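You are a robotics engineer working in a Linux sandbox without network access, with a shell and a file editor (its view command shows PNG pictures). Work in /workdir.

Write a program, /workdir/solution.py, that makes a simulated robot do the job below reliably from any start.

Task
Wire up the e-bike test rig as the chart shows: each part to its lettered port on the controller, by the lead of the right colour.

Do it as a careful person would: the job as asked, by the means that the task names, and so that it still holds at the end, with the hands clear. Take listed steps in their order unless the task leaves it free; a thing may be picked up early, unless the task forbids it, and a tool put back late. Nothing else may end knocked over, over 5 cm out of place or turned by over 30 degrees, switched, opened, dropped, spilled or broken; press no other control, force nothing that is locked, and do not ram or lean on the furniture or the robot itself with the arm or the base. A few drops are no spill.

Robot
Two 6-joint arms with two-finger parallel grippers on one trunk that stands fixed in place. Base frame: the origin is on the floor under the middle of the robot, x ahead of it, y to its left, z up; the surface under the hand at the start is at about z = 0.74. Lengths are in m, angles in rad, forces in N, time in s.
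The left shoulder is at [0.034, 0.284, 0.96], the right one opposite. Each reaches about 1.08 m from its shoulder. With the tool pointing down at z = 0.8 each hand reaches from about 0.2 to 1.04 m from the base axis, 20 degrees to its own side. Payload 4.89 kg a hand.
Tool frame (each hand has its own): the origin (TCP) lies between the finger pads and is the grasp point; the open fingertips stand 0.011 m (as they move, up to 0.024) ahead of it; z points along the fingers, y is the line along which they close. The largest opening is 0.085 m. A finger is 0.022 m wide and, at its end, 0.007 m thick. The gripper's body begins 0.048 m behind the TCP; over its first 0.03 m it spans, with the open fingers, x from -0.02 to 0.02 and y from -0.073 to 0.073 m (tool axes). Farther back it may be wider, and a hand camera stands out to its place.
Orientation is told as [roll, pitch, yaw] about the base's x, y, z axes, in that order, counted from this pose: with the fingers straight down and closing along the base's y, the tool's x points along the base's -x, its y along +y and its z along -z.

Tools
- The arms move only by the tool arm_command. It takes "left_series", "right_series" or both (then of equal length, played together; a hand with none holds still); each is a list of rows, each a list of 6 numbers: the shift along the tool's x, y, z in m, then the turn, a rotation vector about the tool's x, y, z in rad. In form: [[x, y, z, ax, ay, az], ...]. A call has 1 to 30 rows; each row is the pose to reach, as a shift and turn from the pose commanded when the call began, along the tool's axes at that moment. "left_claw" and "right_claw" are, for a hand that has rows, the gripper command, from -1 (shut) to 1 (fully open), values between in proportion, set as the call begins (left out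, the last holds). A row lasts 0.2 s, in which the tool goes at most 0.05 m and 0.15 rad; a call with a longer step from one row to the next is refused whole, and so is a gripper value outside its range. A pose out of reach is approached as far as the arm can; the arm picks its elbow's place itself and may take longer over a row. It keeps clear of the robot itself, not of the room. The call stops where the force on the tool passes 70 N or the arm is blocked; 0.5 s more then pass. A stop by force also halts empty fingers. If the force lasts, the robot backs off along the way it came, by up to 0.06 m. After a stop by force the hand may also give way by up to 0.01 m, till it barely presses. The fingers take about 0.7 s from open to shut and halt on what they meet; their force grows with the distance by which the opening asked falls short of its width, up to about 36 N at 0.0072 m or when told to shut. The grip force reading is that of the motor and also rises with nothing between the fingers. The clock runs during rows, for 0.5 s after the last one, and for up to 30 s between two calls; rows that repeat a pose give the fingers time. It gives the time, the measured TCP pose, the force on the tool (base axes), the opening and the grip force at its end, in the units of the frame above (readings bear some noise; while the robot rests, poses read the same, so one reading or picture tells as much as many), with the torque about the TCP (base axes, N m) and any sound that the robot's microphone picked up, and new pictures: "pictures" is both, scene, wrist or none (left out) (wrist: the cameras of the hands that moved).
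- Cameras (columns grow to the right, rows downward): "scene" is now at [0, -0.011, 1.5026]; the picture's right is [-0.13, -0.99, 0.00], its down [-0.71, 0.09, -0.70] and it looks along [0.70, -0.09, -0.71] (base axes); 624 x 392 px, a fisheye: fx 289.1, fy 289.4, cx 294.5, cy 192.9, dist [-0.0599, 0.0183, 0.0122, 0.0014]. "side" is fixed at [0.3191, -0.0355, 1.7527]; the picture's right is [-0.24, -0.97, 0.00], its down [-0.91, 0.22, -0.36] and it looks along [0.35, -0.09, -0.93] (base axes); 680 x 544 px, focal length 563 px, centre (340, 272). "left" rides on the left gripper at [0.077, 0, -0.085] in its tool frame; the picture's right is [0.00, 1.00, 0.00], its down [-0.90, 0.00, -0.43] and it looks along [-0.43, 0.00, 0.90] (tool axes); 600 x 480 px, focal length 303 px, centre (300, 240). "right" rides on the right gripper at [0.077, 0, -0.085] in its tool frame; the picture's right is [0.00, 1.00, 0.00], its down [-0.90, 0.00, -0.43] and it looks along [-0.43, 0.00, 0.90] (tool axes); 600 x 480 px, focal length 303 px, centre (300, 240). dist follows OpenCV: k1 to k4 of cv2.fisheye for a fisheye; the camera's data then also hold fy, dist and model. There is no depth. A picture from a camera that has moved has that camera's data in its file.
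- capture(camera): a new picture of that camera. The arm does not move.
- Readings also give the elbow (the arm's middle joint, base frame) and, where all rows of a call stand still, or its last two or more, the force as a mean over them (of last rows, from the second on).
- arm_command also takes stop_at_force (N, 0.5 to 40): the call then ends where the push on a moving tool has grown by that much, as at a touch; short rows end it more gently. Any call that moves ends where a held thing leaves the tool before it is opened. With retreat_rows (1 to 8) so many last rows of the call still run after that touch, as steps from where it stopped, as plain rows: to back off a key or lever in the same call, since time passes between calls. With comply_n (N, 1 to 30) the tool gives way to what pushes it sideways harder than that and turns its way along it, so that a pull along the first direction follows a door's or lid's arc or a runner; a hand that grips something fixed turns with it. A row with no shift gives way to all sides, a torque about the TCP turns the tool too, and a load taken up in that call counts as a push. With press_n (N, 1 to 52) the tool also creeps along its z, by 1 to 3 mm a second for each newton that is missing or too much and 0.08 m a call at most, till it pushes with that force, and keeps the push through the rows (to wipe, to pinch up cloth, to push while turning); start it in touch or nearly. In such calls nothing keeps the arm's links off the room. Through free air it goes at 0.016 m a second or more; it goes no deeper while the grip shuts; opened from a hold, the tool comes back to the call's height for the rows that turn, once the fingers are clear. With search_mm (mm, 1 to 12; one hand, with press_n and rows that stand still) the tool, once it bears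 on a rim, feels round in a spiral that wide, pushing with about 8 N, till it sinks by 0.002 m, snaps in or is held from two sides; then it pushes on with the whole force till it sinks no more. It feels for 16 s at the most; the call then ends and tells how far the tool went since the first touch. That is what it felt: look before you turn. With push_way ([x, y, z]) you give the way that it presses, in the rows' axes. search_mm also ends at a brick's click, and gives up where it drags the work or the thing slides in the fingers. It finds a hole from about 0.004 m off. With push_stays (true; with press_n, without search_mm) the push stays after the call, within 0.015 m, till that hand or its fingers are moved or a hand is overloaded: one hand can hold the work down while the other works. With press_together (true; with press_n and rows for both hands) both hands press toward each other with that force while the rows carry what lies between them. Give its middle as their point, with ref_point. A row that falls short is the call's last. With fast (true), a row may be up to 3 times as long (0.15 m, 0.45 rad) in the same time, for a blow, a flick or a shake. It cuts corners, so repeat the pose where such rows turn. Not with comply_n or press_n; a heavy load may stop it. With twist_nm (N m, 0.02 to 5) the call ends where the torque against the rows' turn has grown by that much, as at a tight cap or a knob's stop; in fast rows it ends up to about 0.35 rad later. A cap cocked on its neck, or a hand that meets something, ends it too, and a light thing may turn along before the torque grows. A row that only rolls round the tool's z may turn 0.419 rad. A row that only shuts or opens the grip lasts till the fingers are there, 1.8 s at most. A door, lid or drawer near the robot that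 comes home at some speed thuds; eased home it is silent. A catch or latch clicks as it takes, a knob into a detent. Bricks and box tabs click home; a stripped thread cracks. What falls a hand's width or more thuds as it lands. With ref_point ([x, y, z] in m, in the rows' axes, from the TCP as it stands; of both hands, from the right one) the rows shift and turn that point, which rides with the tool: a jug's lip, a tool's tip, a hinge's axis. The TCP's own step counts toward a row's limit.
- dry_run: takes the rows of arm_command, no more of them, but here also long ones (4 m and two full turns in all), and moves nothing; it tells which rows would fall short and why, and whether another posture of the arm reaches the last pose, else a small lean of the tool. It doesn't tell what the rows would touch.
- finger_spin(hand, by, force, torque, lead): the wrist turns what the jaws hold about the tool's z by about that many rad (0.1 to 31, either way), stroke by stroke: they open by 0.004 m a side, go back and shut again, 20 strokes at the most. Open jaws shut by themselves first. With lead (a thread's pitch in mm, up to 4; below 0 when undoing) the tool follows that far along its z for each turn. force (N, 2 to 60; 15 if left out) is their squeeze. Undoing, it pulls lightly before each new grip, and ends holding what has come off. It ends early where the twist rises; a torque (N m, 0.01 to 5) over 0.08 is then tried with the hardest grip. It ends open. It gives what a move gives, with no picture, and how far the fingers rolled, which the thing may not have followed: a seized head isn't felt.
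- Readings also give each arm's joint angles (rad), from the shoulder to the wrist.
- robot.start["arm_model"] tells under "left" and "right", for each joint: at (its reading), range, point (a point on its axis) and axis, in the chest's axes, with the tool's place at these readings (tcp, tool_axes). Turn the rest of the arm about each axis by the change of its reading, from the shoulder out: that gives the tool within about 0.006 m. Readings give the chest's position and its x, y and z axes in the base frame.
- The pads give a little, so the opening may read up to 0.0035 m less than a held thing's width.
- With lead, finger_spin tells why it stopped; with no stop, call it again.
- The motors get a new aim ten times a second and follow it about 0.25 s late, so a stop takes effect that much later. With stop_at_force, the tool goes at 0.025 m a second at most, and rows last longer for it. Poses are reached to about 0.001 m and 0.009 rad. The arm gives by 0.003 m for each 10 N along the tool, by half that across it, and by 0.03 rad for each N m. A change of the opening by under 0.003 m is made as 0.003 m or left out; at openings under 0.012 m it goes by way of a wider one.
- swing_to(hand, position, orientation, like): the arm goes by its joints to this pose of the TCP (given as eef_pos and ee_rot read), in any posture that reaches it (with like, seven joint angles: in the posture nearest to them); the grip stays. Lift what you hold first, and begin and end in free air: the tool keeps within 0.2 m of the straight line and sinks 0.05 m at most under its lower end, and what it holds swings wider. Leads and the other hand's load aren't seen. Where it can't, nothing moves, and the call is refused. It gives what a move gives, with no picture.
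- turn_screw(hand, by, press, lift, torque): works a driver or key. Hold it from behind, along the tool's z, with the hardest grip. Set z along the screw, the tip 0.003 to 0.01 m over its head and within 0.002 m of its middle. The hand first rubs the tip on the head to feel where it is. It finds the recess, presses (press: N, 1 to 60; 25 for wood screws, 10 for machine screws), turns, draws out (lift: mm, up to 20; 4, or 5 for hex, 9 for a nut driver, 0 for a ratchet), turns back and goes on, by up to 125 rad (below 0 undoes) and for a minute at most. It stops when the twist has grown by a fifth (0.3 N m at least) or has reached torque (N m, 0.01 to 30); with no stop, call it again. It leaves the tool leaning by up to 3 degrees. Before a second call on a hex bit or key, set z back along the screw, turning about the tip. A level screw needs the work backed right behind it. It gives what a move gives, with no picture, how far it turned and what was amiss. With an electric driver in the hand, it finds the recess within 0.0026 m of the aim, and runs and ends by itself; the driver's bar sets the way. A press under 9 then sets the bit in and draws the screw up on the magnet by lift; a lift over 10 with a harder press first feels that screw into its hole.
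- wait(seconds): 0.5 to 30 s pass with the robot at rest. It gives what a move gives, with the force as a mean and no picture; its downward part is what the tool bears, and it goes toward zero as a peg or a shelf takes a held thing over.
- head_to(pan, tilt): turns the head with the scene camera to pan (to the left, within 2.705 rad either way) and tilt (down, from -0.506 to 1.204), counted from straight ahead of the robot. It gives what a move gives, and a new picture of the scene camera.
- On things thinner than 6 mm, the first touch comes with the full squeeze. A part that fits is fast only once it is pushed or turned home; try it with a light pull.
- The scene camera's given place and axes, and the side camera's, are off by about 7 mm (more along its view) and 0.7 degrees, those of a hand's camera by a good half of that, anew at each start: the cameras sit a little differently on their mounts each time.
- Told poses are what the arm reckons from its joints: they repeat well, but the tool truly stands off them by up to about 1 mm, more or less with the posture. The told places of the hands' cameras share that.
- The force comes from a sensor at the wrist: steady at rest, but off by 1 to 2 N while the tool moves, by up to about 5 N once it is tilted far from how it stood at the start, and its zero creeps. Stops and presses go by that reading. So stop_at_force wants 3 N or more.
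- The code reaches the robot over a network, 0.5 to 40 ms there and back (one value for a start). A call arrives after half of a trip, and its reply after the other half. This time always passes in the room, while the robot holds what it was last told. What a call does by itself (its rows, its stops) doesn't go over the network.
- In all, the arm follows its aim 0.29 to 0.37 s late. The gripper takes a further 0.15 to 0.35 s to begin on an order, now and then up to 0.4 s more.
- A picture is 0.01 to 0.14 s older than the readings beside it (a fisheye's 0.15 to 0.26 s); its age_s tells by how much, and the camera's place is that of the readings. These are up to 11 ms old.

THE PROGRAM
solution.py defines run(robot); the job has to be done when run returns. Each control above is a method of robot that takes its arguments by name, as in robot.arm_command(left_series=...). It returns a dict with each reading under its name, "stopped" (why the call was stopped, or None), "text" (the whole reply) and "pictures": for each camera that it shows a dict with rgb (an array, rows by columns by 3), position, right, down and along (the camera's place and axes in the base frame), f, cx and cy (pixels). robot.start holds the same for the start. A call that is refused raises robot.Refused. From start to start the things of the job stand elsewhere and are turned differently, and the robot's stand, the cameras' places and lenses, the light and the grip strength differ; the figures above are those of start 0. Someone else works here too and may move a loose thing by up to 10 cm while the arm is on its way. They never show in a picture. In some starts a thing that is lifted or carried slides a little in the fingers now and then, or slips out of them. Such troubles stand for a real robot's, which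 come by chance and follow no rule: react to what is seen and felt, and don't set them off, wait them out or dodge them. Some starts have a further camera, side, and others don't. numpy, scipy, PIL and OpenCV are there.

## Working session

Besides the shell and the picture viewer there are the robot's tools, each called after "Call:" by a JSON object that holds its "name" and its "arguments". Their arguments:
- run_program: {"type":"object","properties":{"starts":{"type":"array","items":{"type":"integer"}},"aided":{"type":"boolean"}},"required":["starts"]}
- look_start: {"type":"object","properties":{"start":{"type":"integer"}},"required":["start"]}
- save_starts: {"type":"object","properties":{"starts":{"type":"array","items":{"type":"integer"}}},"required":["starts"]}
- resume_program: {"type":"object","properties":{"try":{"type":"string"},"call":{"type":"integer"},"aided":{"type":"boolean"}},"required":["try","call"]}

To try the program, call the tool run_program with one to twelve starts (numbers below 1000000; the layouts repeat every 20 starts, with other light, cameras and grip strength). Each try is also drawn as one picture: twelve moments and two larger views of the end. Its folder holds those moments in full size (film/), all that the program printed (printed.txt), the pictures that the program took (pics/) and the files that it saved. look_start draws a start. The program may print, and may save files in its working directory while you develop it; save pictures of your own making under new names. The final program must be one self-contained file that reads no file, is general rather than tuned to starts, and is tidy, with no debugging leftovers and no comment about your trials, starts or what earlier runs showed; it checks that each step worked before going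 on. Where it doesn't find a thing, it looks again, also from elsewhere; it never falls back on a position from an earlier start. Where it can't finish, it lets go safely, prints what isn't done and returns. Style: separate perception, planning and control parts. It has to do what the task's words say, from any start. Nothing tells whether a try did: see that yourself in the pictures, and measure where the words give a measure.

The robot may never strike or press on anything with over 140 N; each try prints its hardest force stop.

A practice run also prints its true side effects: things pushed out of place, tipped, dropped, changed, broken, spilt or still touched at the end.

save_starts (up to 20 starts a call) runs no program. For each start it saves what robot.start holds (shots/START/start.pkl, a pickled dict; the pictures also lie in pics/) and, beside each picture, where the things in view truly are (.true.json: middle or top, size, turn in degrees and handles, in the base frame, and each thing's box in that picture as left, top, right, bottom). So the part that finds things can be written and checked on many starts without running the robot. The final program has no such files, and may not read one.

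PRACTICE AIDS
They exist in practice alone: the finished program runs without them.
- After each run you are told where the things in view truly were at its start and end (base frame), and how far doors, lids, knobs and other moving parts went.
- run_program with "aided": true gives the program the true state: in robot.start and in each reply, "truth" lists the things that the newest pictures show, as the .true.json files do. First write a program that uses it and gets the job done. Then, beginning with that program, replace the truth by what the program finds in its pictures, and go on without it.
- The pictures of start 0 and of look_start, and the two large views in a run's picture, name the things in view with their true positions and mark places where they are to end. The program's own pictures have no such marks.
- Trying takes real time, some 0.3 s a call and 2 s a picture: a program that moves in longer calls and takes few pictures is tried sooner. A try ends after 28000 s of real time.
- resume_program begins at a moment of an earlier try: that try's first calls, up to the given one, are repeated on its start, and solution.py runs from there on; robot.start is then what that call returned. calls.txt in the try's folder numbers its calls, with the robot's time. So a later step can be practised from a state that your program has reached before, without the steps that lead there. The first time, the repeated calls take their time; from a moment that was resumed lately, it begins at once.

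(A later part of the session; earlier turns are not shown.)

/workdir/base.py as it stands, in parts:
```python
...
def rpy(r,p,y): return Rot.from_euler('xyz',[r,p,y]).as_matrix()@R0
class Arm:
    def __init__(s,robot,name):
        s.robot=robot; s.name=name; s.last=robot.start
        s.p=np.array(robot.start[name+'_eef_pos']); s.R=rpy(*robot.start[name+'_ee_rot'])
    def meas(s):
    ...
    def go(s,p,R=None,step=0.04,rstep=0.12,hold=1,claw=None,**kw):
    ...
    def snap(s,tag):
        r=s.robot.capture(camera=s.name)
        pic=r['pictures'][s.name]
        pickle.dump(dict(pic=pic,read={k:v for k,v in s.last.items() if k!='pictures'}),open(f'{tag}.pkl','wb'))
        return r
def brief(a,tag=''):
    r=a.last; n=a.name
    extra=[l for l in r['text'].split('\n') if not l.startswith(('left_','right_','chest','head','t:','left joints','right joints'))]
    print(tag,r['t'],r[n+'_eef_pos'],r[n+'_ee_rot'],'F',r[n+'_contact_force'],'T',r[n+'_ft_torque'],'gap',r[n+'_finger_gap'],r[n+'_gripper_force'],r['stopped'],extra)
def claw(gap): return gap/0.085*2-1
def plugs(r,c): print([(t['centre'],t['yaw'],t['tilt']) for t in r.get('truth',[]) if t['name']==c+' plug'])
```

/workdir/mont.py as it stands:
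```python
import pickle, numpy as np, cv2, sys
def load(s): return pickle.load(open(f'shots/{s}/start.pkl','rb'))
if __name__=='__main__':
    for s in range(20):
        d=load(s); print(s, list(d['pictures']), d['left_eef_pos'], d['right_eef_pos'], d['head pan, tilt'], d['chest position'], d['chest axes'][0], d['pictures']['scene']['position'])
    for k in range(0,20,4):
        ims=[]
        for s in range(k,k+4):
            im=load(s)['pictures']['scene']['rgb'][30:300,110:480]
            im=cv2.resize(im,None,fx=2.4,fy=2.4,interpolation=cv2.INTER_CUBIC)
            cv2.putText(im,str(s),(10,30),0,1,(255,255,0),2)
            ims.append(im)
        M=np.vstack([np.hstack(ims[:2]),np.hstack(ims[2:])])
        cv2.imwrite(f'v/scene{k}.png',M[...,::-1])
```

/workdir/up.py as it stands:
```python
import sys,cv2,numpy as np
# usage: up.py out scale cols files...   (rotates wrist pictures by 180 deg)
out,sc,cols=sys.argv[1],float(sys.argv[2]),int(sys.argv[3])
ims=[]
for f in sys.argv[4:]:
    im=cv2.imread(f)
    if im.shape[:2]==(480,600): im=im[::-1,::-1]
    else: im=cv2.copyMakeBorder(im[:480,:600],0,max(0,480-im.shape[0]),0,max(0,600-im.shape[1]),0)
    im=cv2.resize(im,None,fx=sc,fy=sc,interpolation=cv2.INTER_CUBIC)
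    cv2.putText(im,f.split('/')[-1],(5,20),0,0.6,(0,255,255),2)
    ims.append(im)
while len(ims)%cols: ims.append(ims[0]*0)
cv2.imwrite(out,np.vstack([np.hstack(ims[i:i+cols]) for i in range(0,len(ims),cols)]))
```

View /workdir/v/a.png

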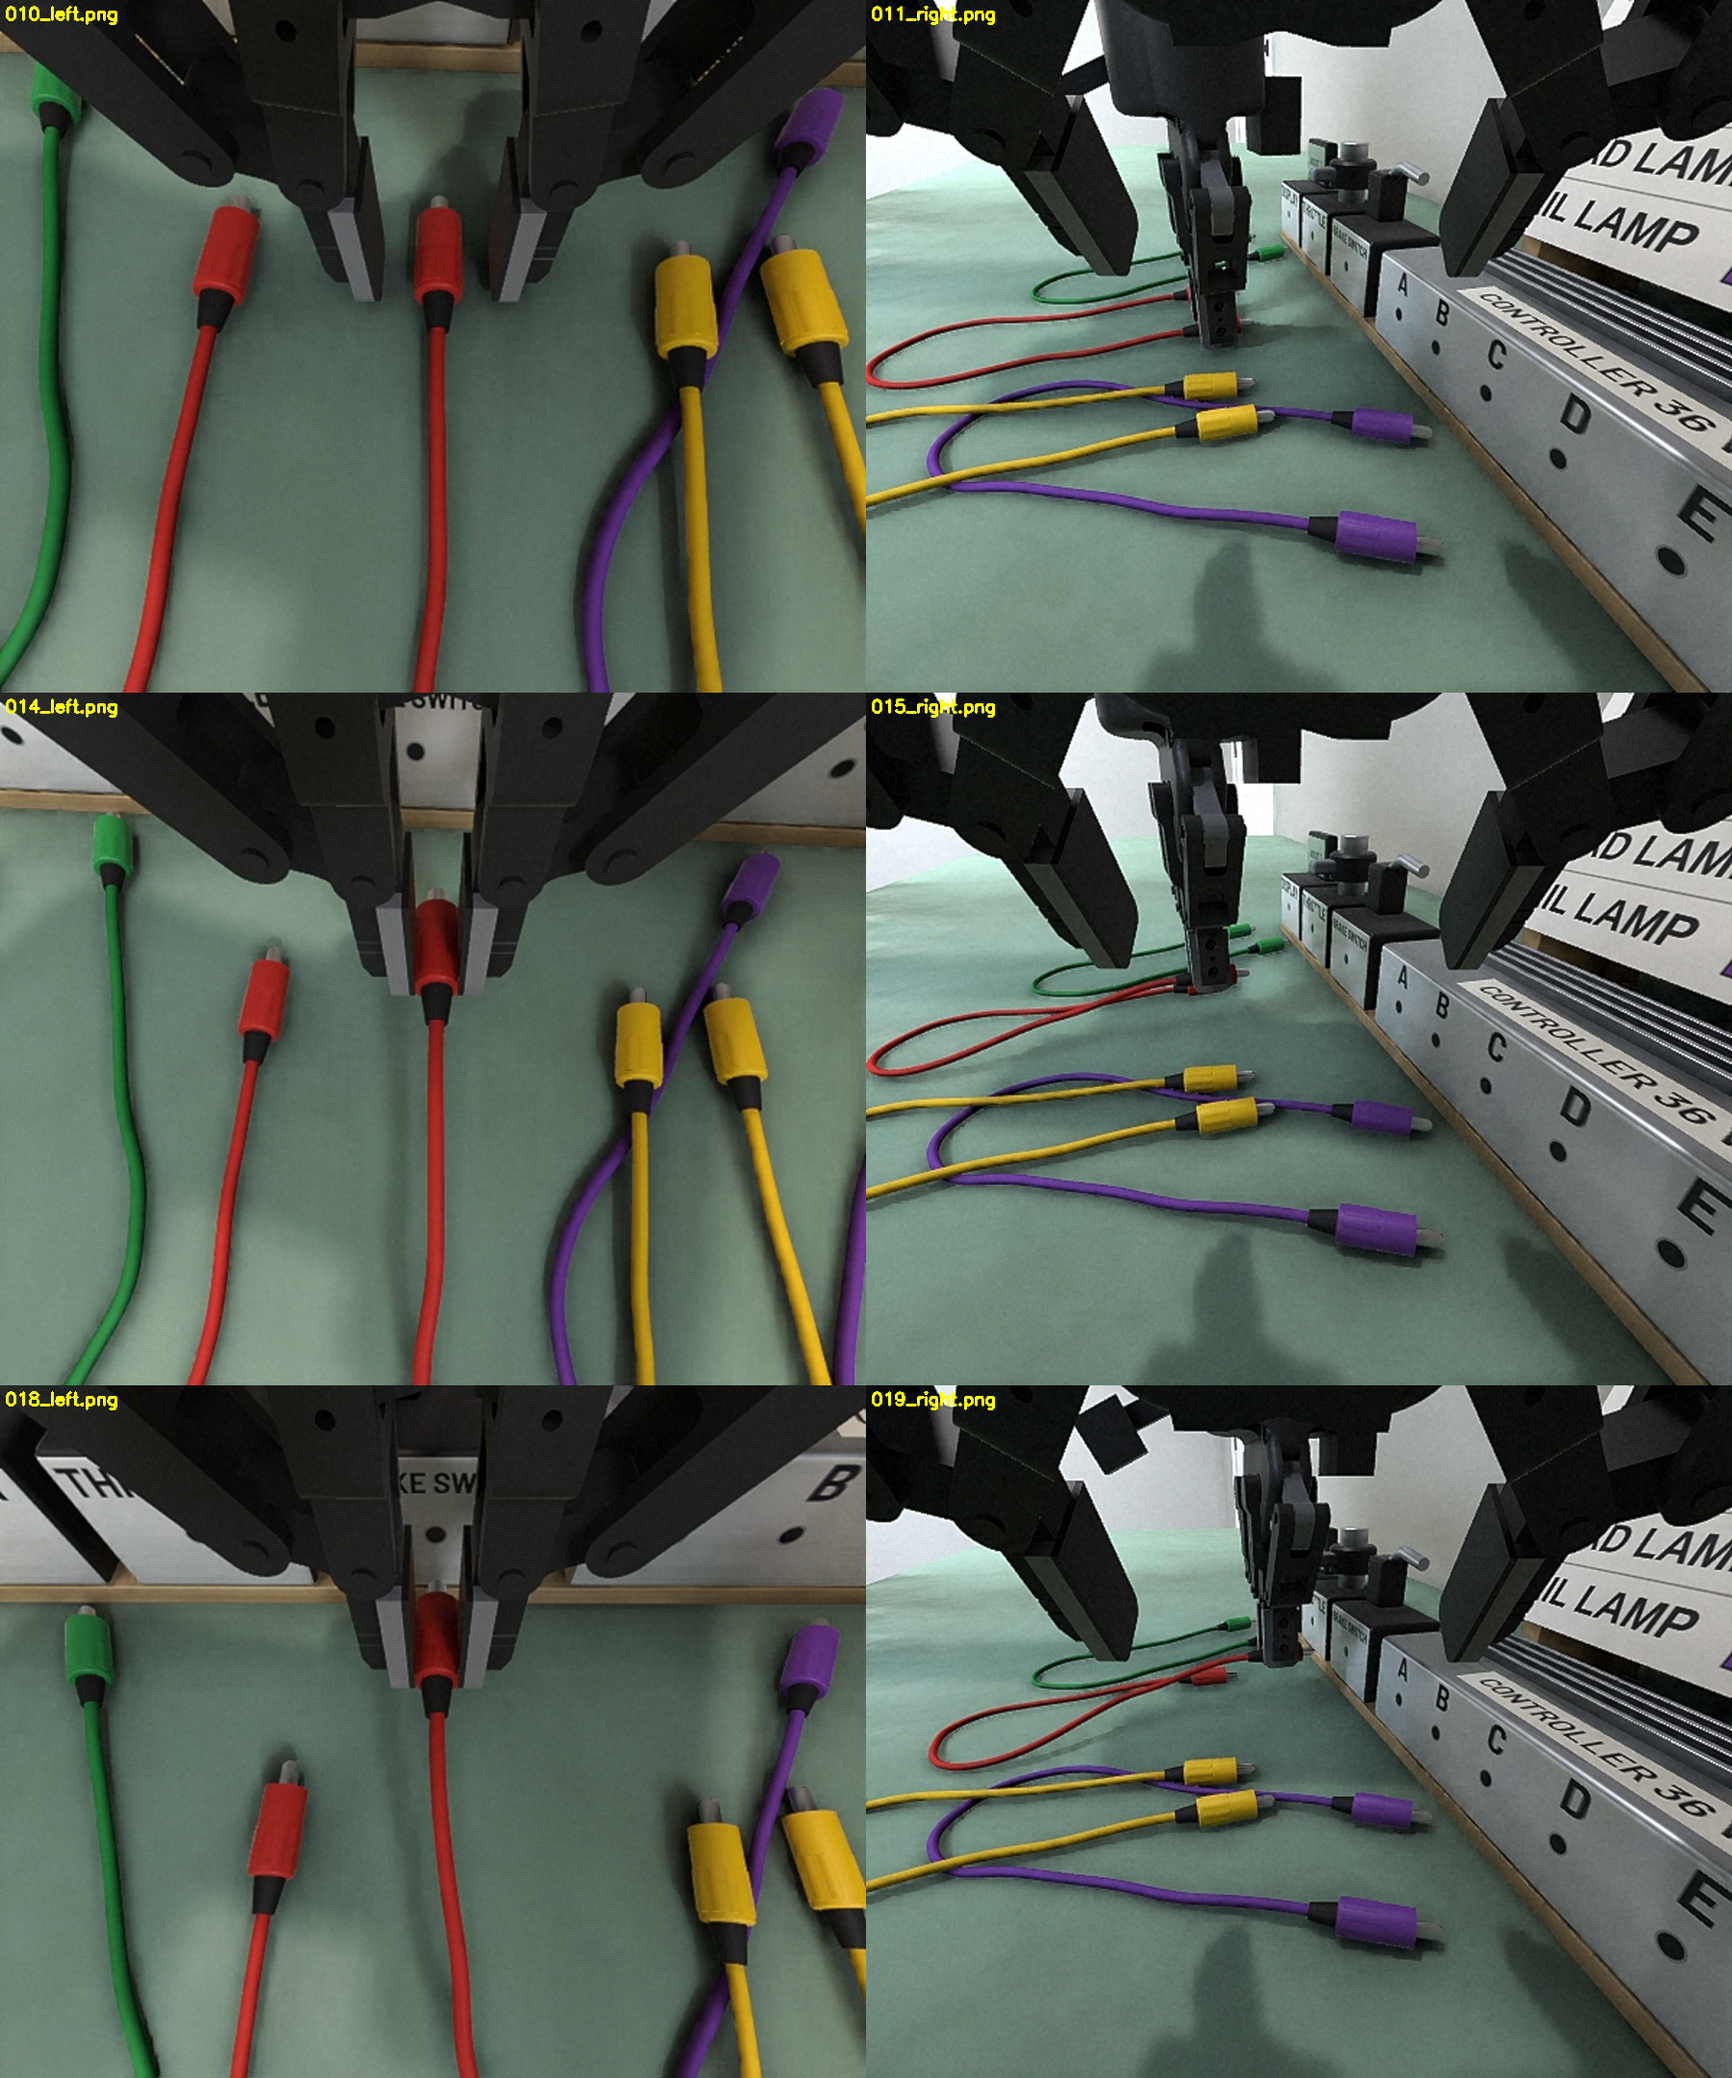

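```bash
cd /workdir; cat runs/003_start0/calls.txt | tail -4; cat base.py > solution.py; cat >> solution.py <<'E'
def run(robot):
    L=Arm(robot,'left'); R=Arm(robot,'right')
    L.p=np.array([0.775,0.1041,0.797]); L.R=rpy(0,0,0)
    z=0.7965
    L.go([0.79,0.1041,z],step=0.01,hold=2); brief(L,'pre'); plugs(L.snap('b3'),'red');R.snap('r2')
    for x in np.arange(0.794,0.822,0.0015):
        L.go([x,0.1041,z],hold=2); brief(L,f'{x:.4f}'); 
        if abs(L.last['left_contact_force'][0])>28: break
    plugs(L.snap('b4'),'red');R.snap('r3')
    L.go(L.p-[0.003,0,0],hold=2); brief(L,'back')
    L.go(L.p,claw=claw(0.025),hold=3); brief(L,'open')
    L.go(L.p+[-0.01,0,0.05],hold=3); brief(L,'up')
    plugs(L.snap('b5'),'red');R.snap('r4')
E
```

```text
13 16.3 s capture
14 18.3 s arm_command
15 18.4 s capture
16 18.4 s capture
```

Call:
{"name": "resume_program", "arguments": {"try": "003_start0", "call": 14, "aided": true}}

```text
start 0: the program ran to its end; ended at 49 s after 29 calls; force stops 0; side effects: none; picture: runs/004_start0/film.png
truly, at the start (base frame, m): green lead middle [0.677, 0.218, 0.743]; green plug middle [0.774, 0.287, 0.746], turned -69.0 degrees; green plug middle [0.796, 0.231, 0.746], turned -69.0 degrees; yellow lead middle [0.607, 0.009, 0.745]; yellow plug middle [0.72, 0.023, 0.747], turned -96.0 degrees; yellow plug middle [0.724, -0.008, 0.746], turned -90.0 degrees; red lead middle [0.615, 0.112, 0.743]; red plug middle [0.728, 0.15, 0.746], turned -86.0 degrees; red plug middle [0.732, 0.09, 0.746], turned -86.0 degrees; blue lead middle [0.559, -0.247, 0.745]; blue plug middle [0.675, -0.213, 0.746], turned -89.0 degrees; blue plug middle [0.673, -0.28, 0.749], turned -89.0 degrees; white lead middle [0.634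, -0.308, 0.743]; white plug middle [0.751, -0.308, 0.746], turned -105.0 degrees; white plug middle [0.739, -0.367, 0.746], turned -105.0 degrees; purple lead middle [0.676, -0.002, 0.743]
truly, at the end (base frame, m): green lead middle [0.677, 0.218, 0.743]; green plug middle [0.774, 0.287, 0.746], turned -69.0 degrees; green plug middle [0.796, 0.231, 0.746], turned -69.0 degrees; yellow lead middle [0.607, 0.009, 0.745]; yellow plug middle [0.72, 0.023, 0.747], turned -96.0 degrees; yellow plug middle [0.724, -0.008, 0.746], turned -90.0 degrees; red lead middle [0.674, 0.106, 0.75]; red plug middle [0.751, 0.165, 0.747], turned -82.0 degrees; red plug middle [0.812, 0.105, 0.774], turned -90.0 degrees; blue lead middle [0.559, -0.247, 0.745]; blue plug middle [0.675, -0.213, 0.746], turned -89.0 degrees; blue plug middle [0.673, -0.28, 0.749], turned -89.0 degrees; white lead middle [0.634, -0.308, 0.743]; white plug middle [0.751, -0.308, 0.746], turned -105.0 degrees; white plug middle [0.739, -0.367, 0.746], turned -105.0 degrees; purple lead middle [0.676, -0.002, 0.743]
0.02] gap 0.0128 36.0 None []
0.7985 25.0 [0.7987, 0.1042, 0.7965] [-0.002, -0.003, -0.002] F [0.0, 0.8, 0.3] T [-0.13, 0.01, 0.02] gap 0.0128 35.7 None []
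0.8000 26.2 [0.7995, 0.1041, 0.7961] [-0.002, -0.003, -0.002] F [-0.2, 0.8, -0.1] T [-0.12, -0.01, 0.03] gap 0.0128 35.7 None []
0.8015 27.5 [0.8005, 0.1046, 0.7946] [0.0, 0.005, 0.0] F [-1.3, 1.8, -2.0] T [-0.01, 0.26, 0.06] gap 0.0128 36.0 None []
0.8030 28.7 [0.8014, 0.1046, 0.7949] [0.0, 0.007, 0.0] F [-2.8, 1.4, -2.3] T [-0.02, 0.32, 0.04] gap 0.0128 35.8 None []
0.8045 30.0 [0.8022, 0.1045, 0.7948] [0.0, 0.009, 0.0] F [-5.1, 1.8, -2.0] T [-0.02, 0.24, 0.05] gap 0.0128 34.8 None []
0.8060 31.3 [0.8035, 0.1046, 0.7949] [0.0, 0.011, 0.0] F [-7.2, 2.4, -2.3] T [0.03, 0.28, 0.08] gap 0.0128 35.6 None []
0.8075 32.5 [0.804, 0.1046, 0.795] [0.002, 0.013, 0.0] F [-9.4, 3.0, -1.1] T [-0.01, 0.31, 0.08] gap 0.0128 35.5 None []
0.8090 33.8 [0.8047, 0.1046, 0.7948] [0.002, 0.014, 0.0] F [-12.1, 3.7, -0.3] T [-0.02, 0.35, 0.09] gap 0.0128 35.6 None []
0.8105 35.0 [0.8078, 0.1047, 0.7946] [0.002, 0.01, 0.0] F [-8.2, 3.5, -0.9] T [0.03, 0.31, 0.08] gap 0.0128 36.2 None ['heard: snap']
0.8120 36.3 [0.8087, 0.1045, 0.7949] [0.002, 0.012, 0.0] F [-8.5, 3.6, -2.2] T [-0.09, 0.3, 0.07] gap 0.0128 35.8 None []
0.8135 37.6 [0.8091, 0.1045, 0.7949] [0.002, 0.014, 0.0] F [-12.2, 4.3, -0.7] T [-0.08, 0.41, 0.09] gap 0.0128 36.2 None []
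0.8150 38.8 [0.8092, 0.1045, 0.795] [0.003, 0.017, 0.0] F [-16.5, 5.1, 0.1] T [-0.06, 0.43, 0.09] gap 0.0128 36.0 None []
0.8165 40.1 [0.8094, 0.1045, 0.795] [0.004, 0.019, 0.0] F [-20.0, 5.7, 1.0] T [-0.02, 0.47, 0.11] gap 0.0128 35.6 None []
0.8180 41.3 [0.8102, 0.1044, 0.7941] [0.002, 0.023, 0.0] F [-24.9, 5.5, 1.8] T [-0.11, 0.5, 0.1] gap 0.0128 36.0 None []
0.8195 42.6 [0.8105, 0.1044, 0.794] [0.003, 0.026, 0.0] F [-26.1, 5.5, 0.7] T [-0.08, 0.6, 0.1] gap 0.0128 35.4 None []
0.8210 43.9 [0.8122, 0.1046, 0.7937] [0.003, 0.03, 0.0] F [-26.7, 5.4, 1.0] T [0.0, 0.7, 0.09] gap 0.0128 35.9 None []
[([0.751, 0.165, 0.747], -82.0, 90), ([0.812, 0.105, 0.774], -90.0, 90)]
back 45.2 [0.8121, 0.1046, 0.7936] [0.003, 0.023, 0.0] F [-16.6, 5.3, -2.4] T [-0.06, 0.59, 0.08] gap 0.0128 36.0 None []
open 47.5 [0.8121, 0.1046, 0.7937] [0.003, 0.024, 0.0] F [1.3, 0.7, -0.3] T [-0.11, 0.19, 0.01] gap 0.0257 0.3 None []
up 49.2 [0.8082, 0.1045, 0.8465] [0.0, -0.002, 0.0] F [1.3, 0.4, -0.6] T [-0.06, 0.19, 0.02] gap 0.0257 0.1 None []
[([0.751, 0.165, 0.747], -82.0, 90), ([0.812, 0.105, 0.774], -90.0, 90)]
```

```bash
cd /workdir; head -8 runs/004_start0/printed.txt; P=runs/004_start0/pics; ls $P; python3 up.py v/a.png 1.4 2 $(ls $P/*.png | grep -v 000_ | tail -6)
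```

```text
pre 19.8 [0.7896, 0.1043, 0.7963] [-0.002, -0.003, -0.002] F [0.2, 0.7, 0.0] T [-0.12, 0.04, 0.01] gap 0.0128 35.4 None []
[([0.741, 0.158, 0.747], -89.0, 90), ([0.792, 0.105, 0.776], -90.0, 91)]
0.7940 21.2 [0.7939, 0.1041, 0.7963] [-0.002, -0.003, -0.002] F [0.6, 1.1, 0.0] T [-0.17, 0.1, 0.01] gap 0.0128 35.8 None []
0.7955 22.4 [0.7957, 0.1045, 0.7964] [-0.002, -0.003, -0.002] F [0.5, 0.5, 0.1] T [-0.08, 0.09, 0.03] gap 0.0128 35.7 None []
0.7970 23.7 [0.7967, 0.1045, 0.7963] [-0.002, -0.003, -0.002] F [1.0, 0.3, 0.4] T [-0.05, 0.16, 0.02] gap 0.0128 36.0 None []
0.7985 25.0 [0.7987, 0.1042, 0.7965] [-0.002, -0.003, -0.002] F [0.0, 0.8, 0.3] T [-0.13, 0.01, 0.02] gap 0.0128 35.7 None []
0.8000 26.2 [0.7995, 0.1041, 0.7961] [-0.002, -0.003, -0.002] F [-0.2, 0.8, -0.1] T [-0.12, -0.01, 0.03] gap 0.0128 35.7 None []
0.8015 27.5 [0.8005, 0.1046, 0.7946] [0.0, 0.005, 0.0] F [-1.3, 1.8, -2.0] T [-0.01, 0.26, 0.06] gap 0.0128 36.0 None []
020_left.json
020_left.png
021_right.json
021_right.png
046_left.json
046_left.png
047_right.json
047_right.png
052_left.json
052_left.png
053_right.json
053_right.png
```

View /workdir/v/a.png

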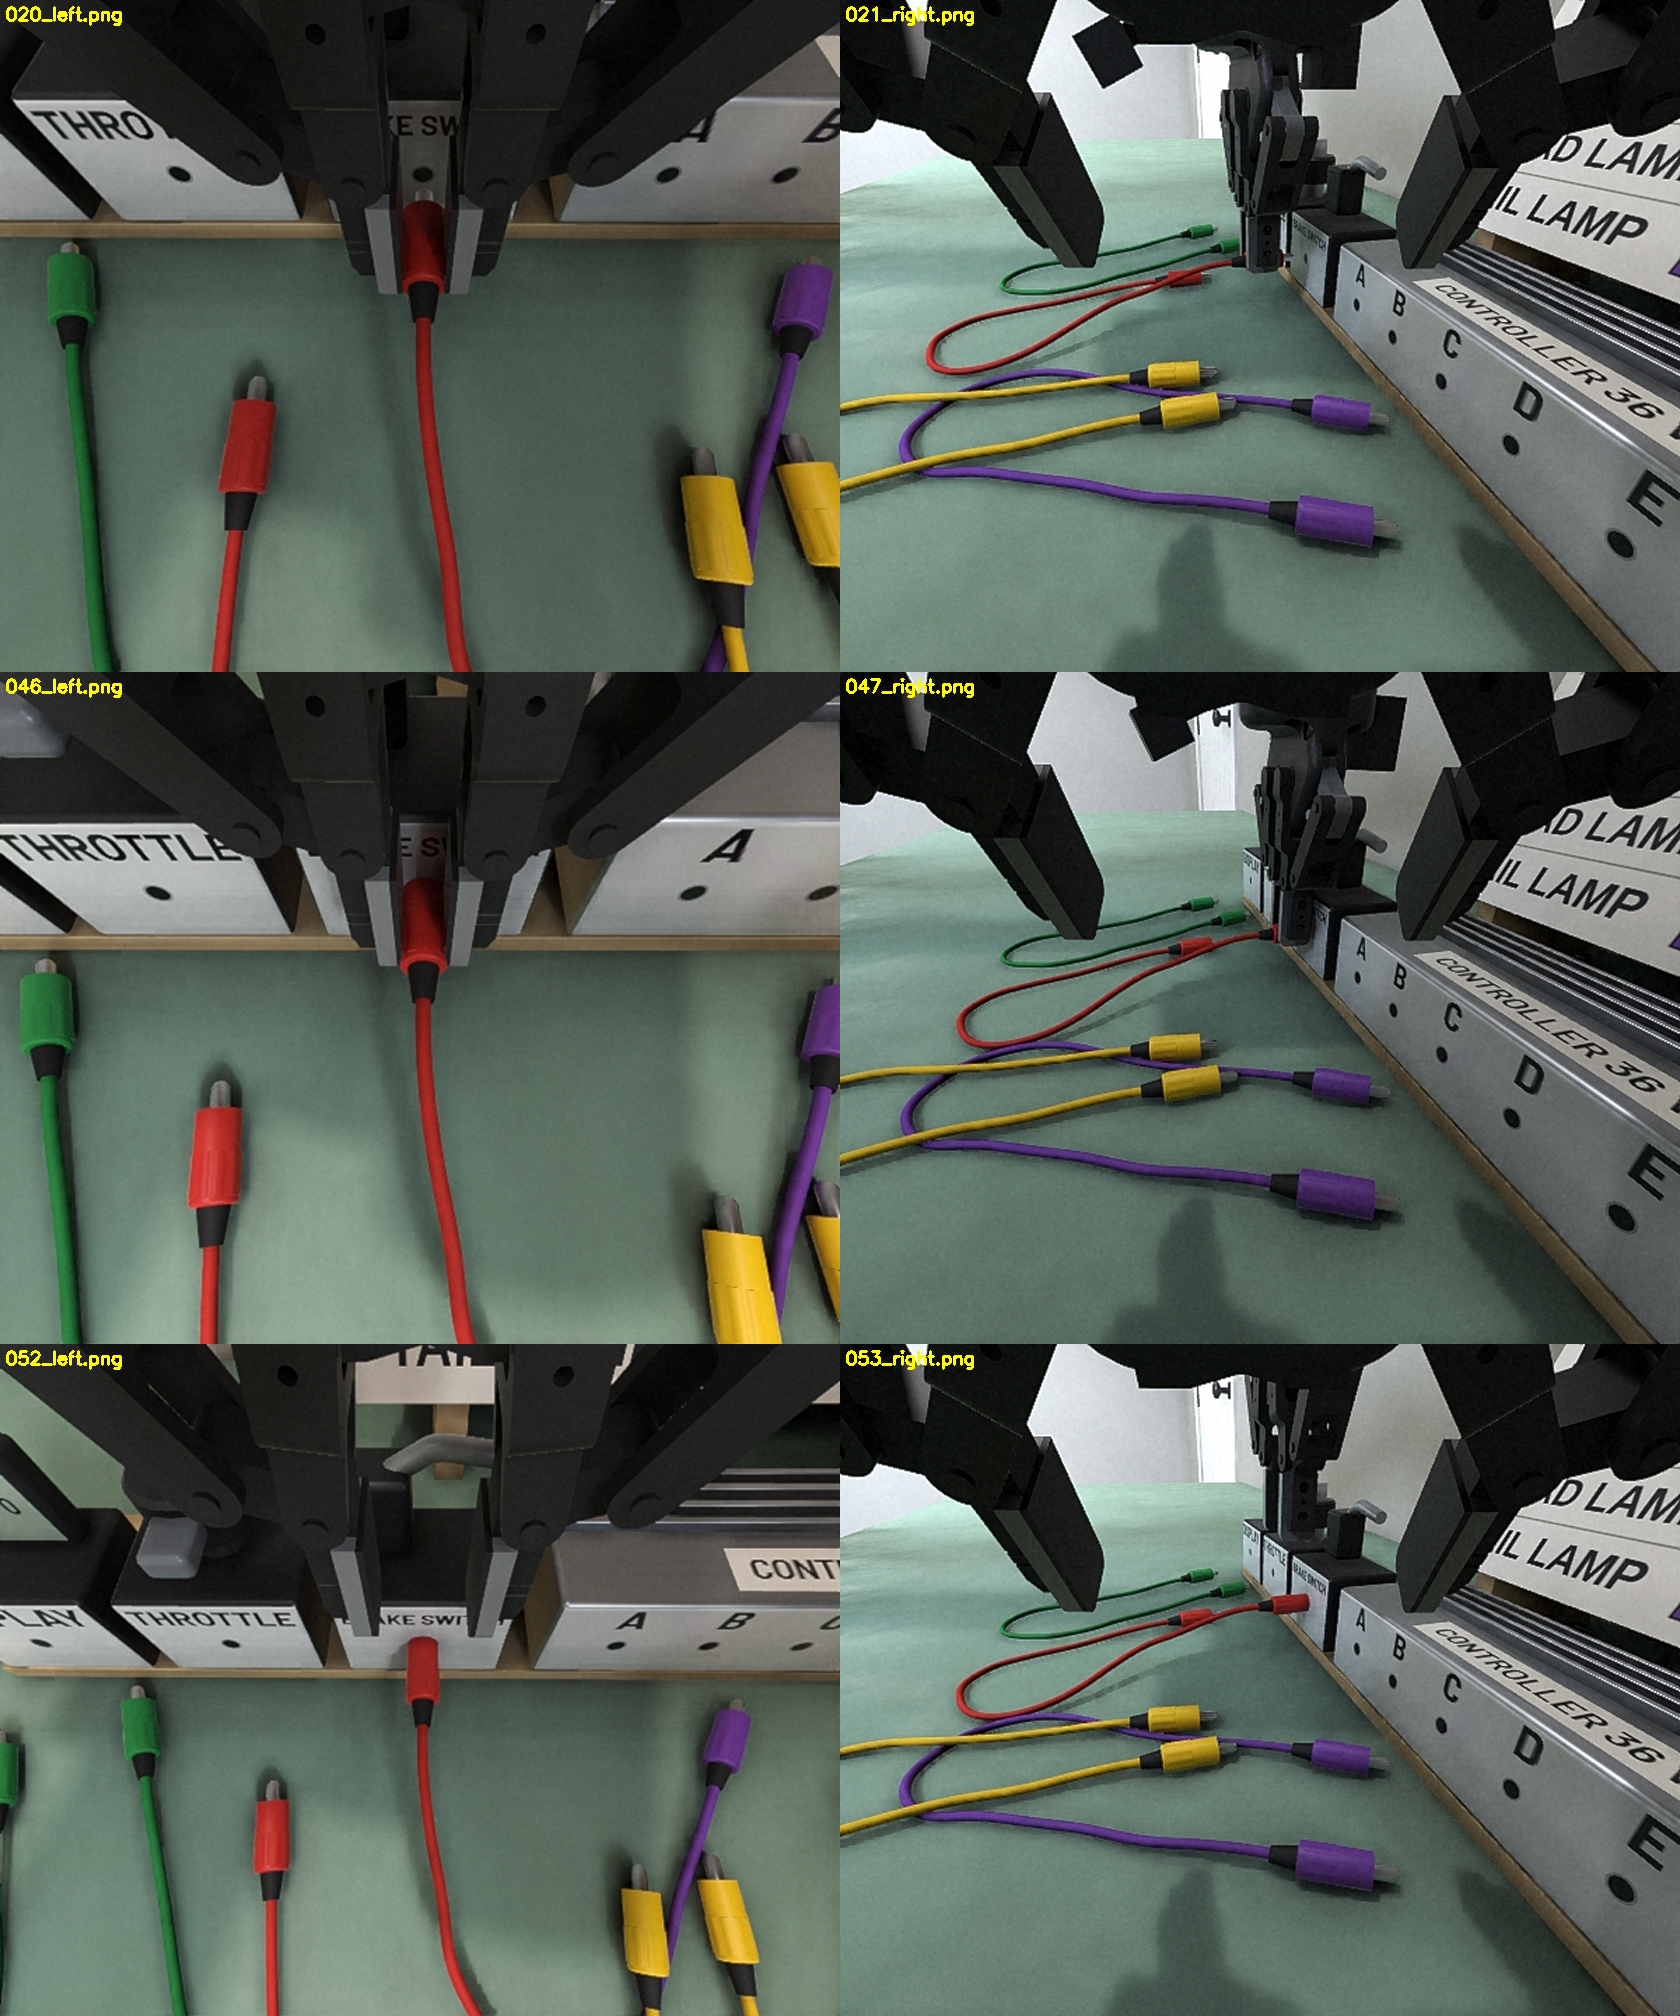

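```bash
cd /workdir; python3 - <<'E'
from mont import load
from base import *
import cv2
ims=[]
for s in range(20):
    d=load(s)
    for h in ('left','right'):
        p=d['pictures'][h]; R=rpy(*d[h+'_ee_rot'])
        print(s,h,(R.T@(p['position']-d[h+'_eef_pos'])).round(4),(R.T@p['along']).round(3),(R.T@p['right']).round(3),p['f'],p['cx'],p['cy'],p['rgb'].shape,p.get('dist'),end=' | ')
        im=p['rgb'][::-1,::-1]; im=cv2.resize(im,(300,240),interpolation=cv2.INTER_AREA); cv2.putText(im,f'{s}{h[0]}',(5,20),0,.6,(255,255,0),2); ims.append(im)
    p=d['pictures']['scene']; print(p['f'],p['rgb'].shape,p.get('model'))
while len(ims)%6: ims.append(ims[0]*0)
cv2.imwrite('v/a.png',np.vstack([np.hstack(ims[i:i+6]) for i in range(0,len(ims),6)])[...,::-1])
E
```

```text
0 left [ 0.0761 -0.0005 -0.0853] [-0.43  -0.     0.903] [-0.  1.  0.] 303.4 300.0 240.0 (480, 600, 3) None | 0 right [ 0.076   0.0005 -0.0845] [-0.431 -0.     0.902] [-0.  1. -0.] 303.4 300.0 240.0 (480, 600, 3) None | 289.1 (392, 624, 3) fisheye
1 left [ 0.0768  0.0005 -0.0856] [-0.43  -0.001  0.903] [-0.     1.     0.001] 303.4 300.0 240.0 (480, 600, 3) None | 1 right [ 0.0775  0.0003 -0.0847] [-0.43  -0.     0.903] [-0.  1.  0.] 303.4 300.0 240.0 (480, 600, 3) None | 289.1 (392, 624, 3) fisheye
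2 left [ 0.0773 -0.0001 -0.0855] [-0.43   0.     0.903] [-0.  1. -0.] 303.4 300.0 240.0 (480, 600, 3) None | 2 right [ 0.0773 -0.0007 -0.0846] [-0.43   0.     0.903] [-0.  1. -0.] 303.4 300.0 240.0 (480, 600, 3) None | 289.1 (392, 624, 3) fisheye
3 left [ 0.0771  0.0004 -0.0857] [-0.432  0.     0.902] [ 0.001  1.    -0.   ] 303.4 300.0 240.0 (480, 600, 3) None | 3 right [ 0.0778 -0.0008 -0.0845] [-0.432  0.001  0.902] [0.002 1.    0.   ] 303.4 300.0 240.0 (480, 600, 3) None | 289.1 (392, 624, 3) fisheye
4 left [ 0.0772  0.0003 -0.0851] [-0.431 -0.     0.903] [-0.  1. -0.] 303.4 300.0 240.0 (480, 600, 3) None | 4 right [ 0.0775 -0.0003 -0.0846] [-0.43  -0.     0.903] [-0.001  1.     0.   ] 303.4 300.0 240.0 (480, 600, 3) None | 289.1 (392, 624, 3) fisheye
5 left [ 0.0769  0.0006 -0.0858] [-0.431  0.001  0.902] [ 0.002  1.    -0.   ] 303.4 300.0 240.0 (480, 600, 3) None | 5 right [ 0.078   0.0003 -0.0847] [-0.431  0.001  0.902] [ 0.001  1.    -0.   ] 303.4 300.0 240.0 (480, 600, 3) None | 289.1 (392, 624, 3) fisheye
6 left [ 0.0767 -0.0004 -0.0852] [-0.43  -0.001  0.903] [-0.     1.     0.001] 303.4 300.0 240.0 (480, 600, 3) None | 6 right [ 0.0763 -0.0006 -0.0844] [-0.43  -0.001  0.903] [0.001 1.    0.001] 303.4 300.0 240.0 (480, 600, 3) None | 289.1 (392, 624, 3) fisheye
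7 left [ 0.0773  0.0001 -0.0852] [-0.43  -0.001  0.903] [-0.001  1.     0.   ] 303.4 300.0 240.0 (480, 600, 3) None | 7 right [ 0.0776 -0.0005 -0.0848] [-0.43  -0.     0.903] [0. 1. 0.] 303.4 300.0 240.0 (480, 600, 3) None | 289.1 (392, 624, 3) fisheye
8 left [ 0.0769  0.0003 -0.0855] [-0.43  -0.001  0.903] [-0.001  1.     0.001] 303.4 300.0 240.0 (480, 600, 3) None | 8 right [ 0.0773  0.0001 -0.0847] [-0.429  0.     0.903] [-0.     1.    -0.001] 303.4 300.0 240.0 (480, 600, 3) None | 289.1 (392, 624, 3) fisheye
9 left [ 0.0764  0.0003 -0.0851] [-0.431 -0.001  0.902] [0.    1.    0.001] 303.4 300.0 240.0 (480, 600, 3) None | 9 right [ 0.077   0.0005 -0.0846] [-0.431 -0.001  0.902] [-0.     1.     0.001] 303.4 300.0 240.0 (480, 600, 3) None | 289.1 (392, 624, 3) fisheye
10 left [ 0.0769 -0.0005 -0.0855] [-0.43   0.     0.903] [0.001 1.    0.   ] 303.4 300.0 240.0 (480, 600, 3) None | 10 right [ 0.0767 -0.0007 -0.0846] [-0.43  -0.     0.903] [0. 1. 0.] 303.4 300.0 240.0 (480, 600, 3) None | 289.1 (392, 624, 3) fisheye
11 left [ 0.0772 -0.0004 -0.0852] [-0.431  0.     0.902] [-0.  1. -0.] 303.4 300.0 240.0 (480, 600, 3) None | 11 right [ 0.0761 -0.0008 -0.0847] [-0.43  -0.001  0.903] [0.001 1.    0.001] 303.4 300.0 240.0 (480, 600, 3) None | 289.1 (392, 624, 3) fisheye
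12 left [ 0.0736 -0.0001 -0.08  ] [-0.429  0.001  0.903] [-0.001  1.    -0.001] 303.4 300.0 240.0 (480, 600, 3) None | 12 right [ 0.0764  0.0007 -0.0848] [-0.43   0.     0.903] [-0.     1.    -0.001] 303.4 300.0 240.0 (480, 600, 3) None | 289.1 (392, 624, 3) fisheye
13 left [ 0.0772  0.     -0.0854] [-0.429 -0.001  0.903] [-0.001  1.     0.001] 303.4 300.0 240.0 (480, 600, 3) None | 13 right [ 0.0773 -0.0005 -0.0845] [-0.43  -0.     0.903] [-0.  1.  0.] 303.4 300.0 240.0 (480, 600, 3) None | 289.1 (392, 624, 3) fisheye
14 left [ 0.0766  0.0005 -0.0846] [-0.431 -0.002  0.902] [-0.002  1.     0.001] 303.4 300.0 240.0 (480, 600, 3) None | 14 right [ 0.0773  0.0007 -0.0847] [-0.43  -0.001  0.903] [-0.002  1.     0.   ] 303.4 300.0 240.0 (480, 600, 3) None | 289.1 (392, 624, 3) fisheye
15 left [ 0.0769  0.0005 -0.0852] [-0.43  -0.001  0.903] [-0.001  1.     0.   ] 303.4 300.0 240.0 (480, 600, 3) None | 15 right [ 0.0773  0.0007 -0.0846] [-0.429 -0.     0.903] [-0.001  1.    -0.   ] 303.4 300.0 240.0 (480, 600, 3) None | 289.1 (392, 624, 3) fisheye
16 left [ 0.0768 -0.0004 -0.0854] [-0.429 -0.001  0.903] [-0.001  1.     0.   ] 303.4 300.0 240.0 (480, 600, 3) None | 16 right [ 0.0761  0.0003 -0.0846] [-0.429 -0.001  0.903] [-0.002  1.     0.   ] 303.4 300.0 240.0 (480, 600, 3) None | 289.1 (392, 624, 3) fisheye
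17 left [ 0.0769  0.0004 -0.0854] [-0.429 -0.001  0.903] [-0.     1.     0.002] 303.4 300.0 240.0 (480, 600, 3) None | 17 right [ 0.0777  0.0005 -0.0847] [-0.427 -0.001  0.904] [-0.     1.     0.001] 303.4 300.0 240.0 (480, 600, 3) None | 289.1 (392, 624, 3) fisheye
18 left [ 0.0766  0.0002 -0.0853] [-0.43   0.     0.903] [0.002 1.    0.001] 303.4 300.0 240.0 (480, 600, 3) None | 18 right [ 0.0772  0.0011 -0.0846] [-0.43   0.     0.903] [0.001 1.    0.   ] 303.4 300.0 240.0 (480, 600, 3) None | 289.1 (392, 624, 3) fisheye
19 left [ 0.0769  0.0006 -0.086 ] [-0.429  0.002  0.903] [-0.     1.    -0.002] 303.4 300.0 240.0 (480, 600, 3) None | 19 right [ 0.0774  0.0005 -0.0845] [-0.431  0.002  0.902] [ 0.     1.    -0.002] 303.4 300.0 240.0 (480, 600, 3) None | 289.1 (392, 624, 3) fisheye
```

View /workdir/v/a.png

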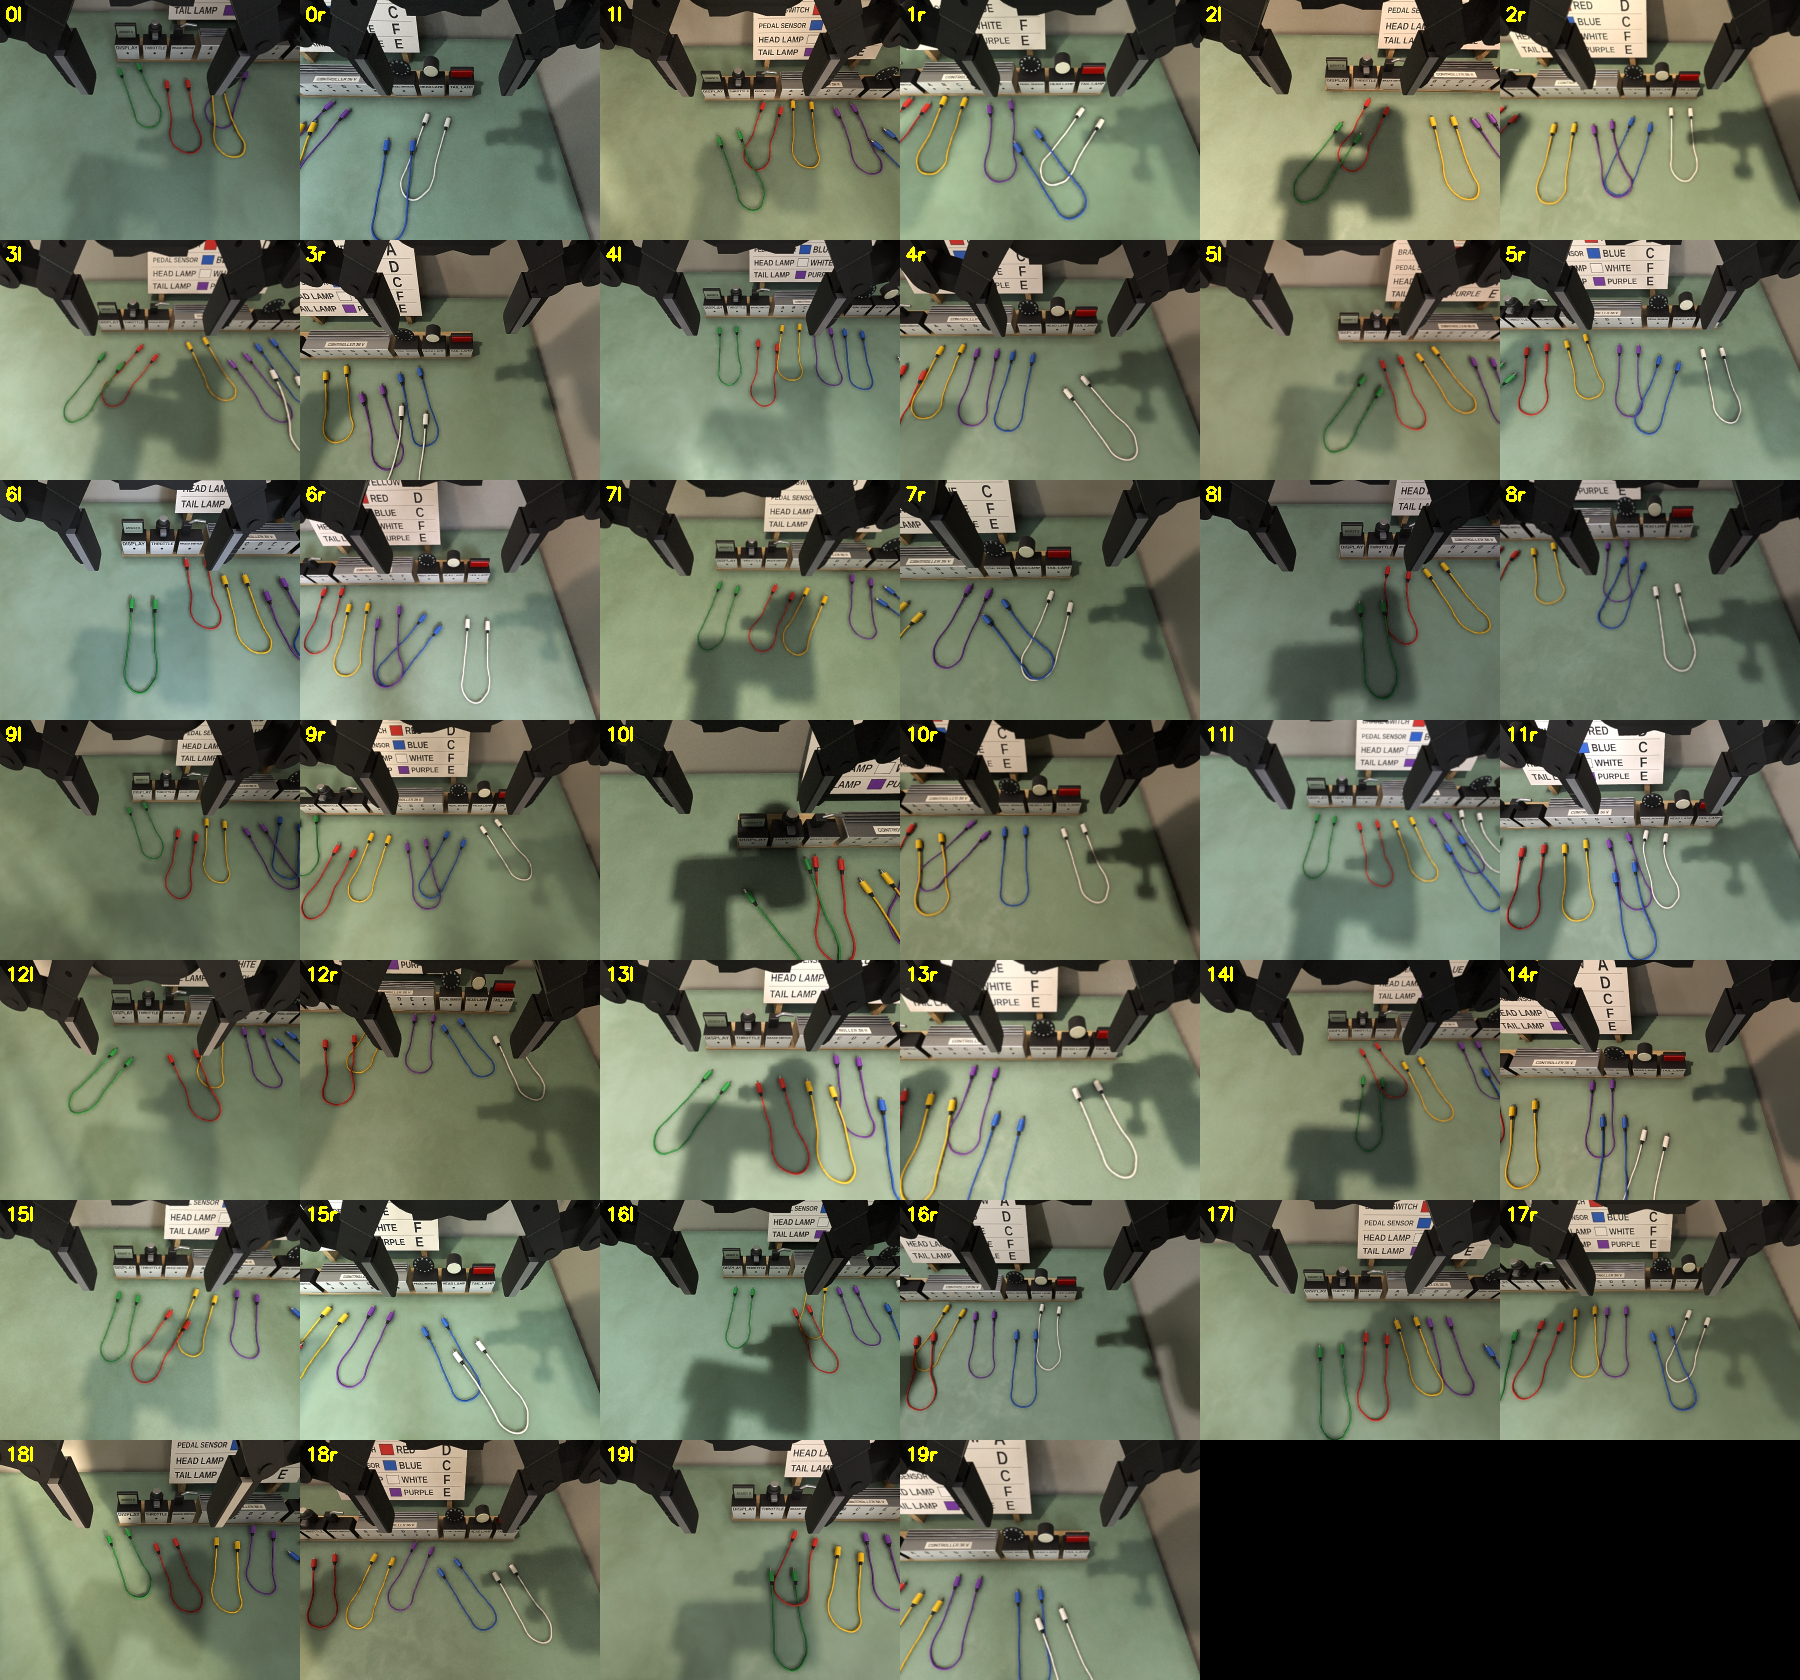

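```bash
cd /workdir; python3 - <<'E'
from base import *
for i in range(7):
    d=pickle.load(open(f'runs/002_start0/a{i}.pkl','rb')); p=d['pic']; r=d['read']; R=rpy(*r['left_ee_rot'])
    print((R.T@(p['position']-r['left_eef_pos'])).round(4),(R.T@p['along']).round(3),(R.T@p['right']).round(3))
from PIL import ImageFont, features
print(features.check('freetype2'), ImageFont.load_default(40))
E
cat >> base.py <<'E'
def both(L,R,pl,Rl,pr,Rr,**kw):
    out={}; n=1; T=[]
    for a,p,Q in ((L,pl,Rl),(R,pr,Rr)):
        d=a.R.T@(np.array(p)-a.p); rv=Rot.from_matrix(a.R.T@Q).as_rotvec(); T.append(np.r_[d,rv])
        n=int(max(n,np.ceil(np.linalg.norm(d)/0.04),np.ceil(np.linalg.norm(rv)/0.12))); a.p=np.array(p,float); a.R=Q
    for a,t in zip((L,R),T): out[a.name+'_series']=[(t*min(1,(i+1)/n)).tolist() for i in range(n+2)]
    r=L.robot.arm_command(**out,**kw); L.last=R.last=r
    return r
E
cat base.py > solution.py; cat >> solution.py <<'E'
def run(robot):
    L=Arm(robot,'left'); R=Arm(robot,'right')
    r=both(L,R,[0.58,0.14,0.96],rpy(0,-0.6,0),[0.58,-0.2,0.96],rpy(0,-0.6,0),pictures='wrist'); brief(L); brief(R)
    r=both(L,R,[0.64,0.14,1.06],rpy(0,-1.0,0),[0.64,-0.2,1.06],rpy(0,-1.0,0),pictures='wrist'); brief(L); brief(R)
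    r=both(L,R,[0.66,0.14,0.86],rpy(0,-0.6,0),[0.66,-0.2,0.86],rpy(0,-0.6,0),pictures='wrist'); brief(L); brief(R)
    r=both(L,R,[0.70,0.17,0.93],rpy(0,0,0),[0.70,-0.2,0.93],rpy(0,0,0),pictures='wrist'); brief(L); brief(R)
E
```

```text
[ 0.0761 -0.0005 -0.0853] [-0.431  0.001  0.902] [-0.     1.    -0.001]
[ 0.076  -0.0001 -0.0855] [-0.43   0.001  0.903] [ 0.  1. -0.]
[ 0.0761 -0.0005 -0.0852] [-0.431 -0.001  0.903] [0.    1.    0.001]
[ 0.0766 -0.0004 -0.0855] [-0.43  -0.     0.903] [0. 1. 0.]
[ 0.0762 -0.0004 -0.0856] [-0.43   0.001  0.903] [-0.001  1.    -0.001]
[ 0.0764  0.0005 -0.0856] [-0.429  0.     0.903] [ 0.001  1.    -0.   ]
[ 0.0759  0.     -0.0846] [-0.431 -0.001  0.902] [-0.001  1.     0.   ]
True <PIL.ImageFont.FreeTypeFont object at 0x7f41c6990440>
```

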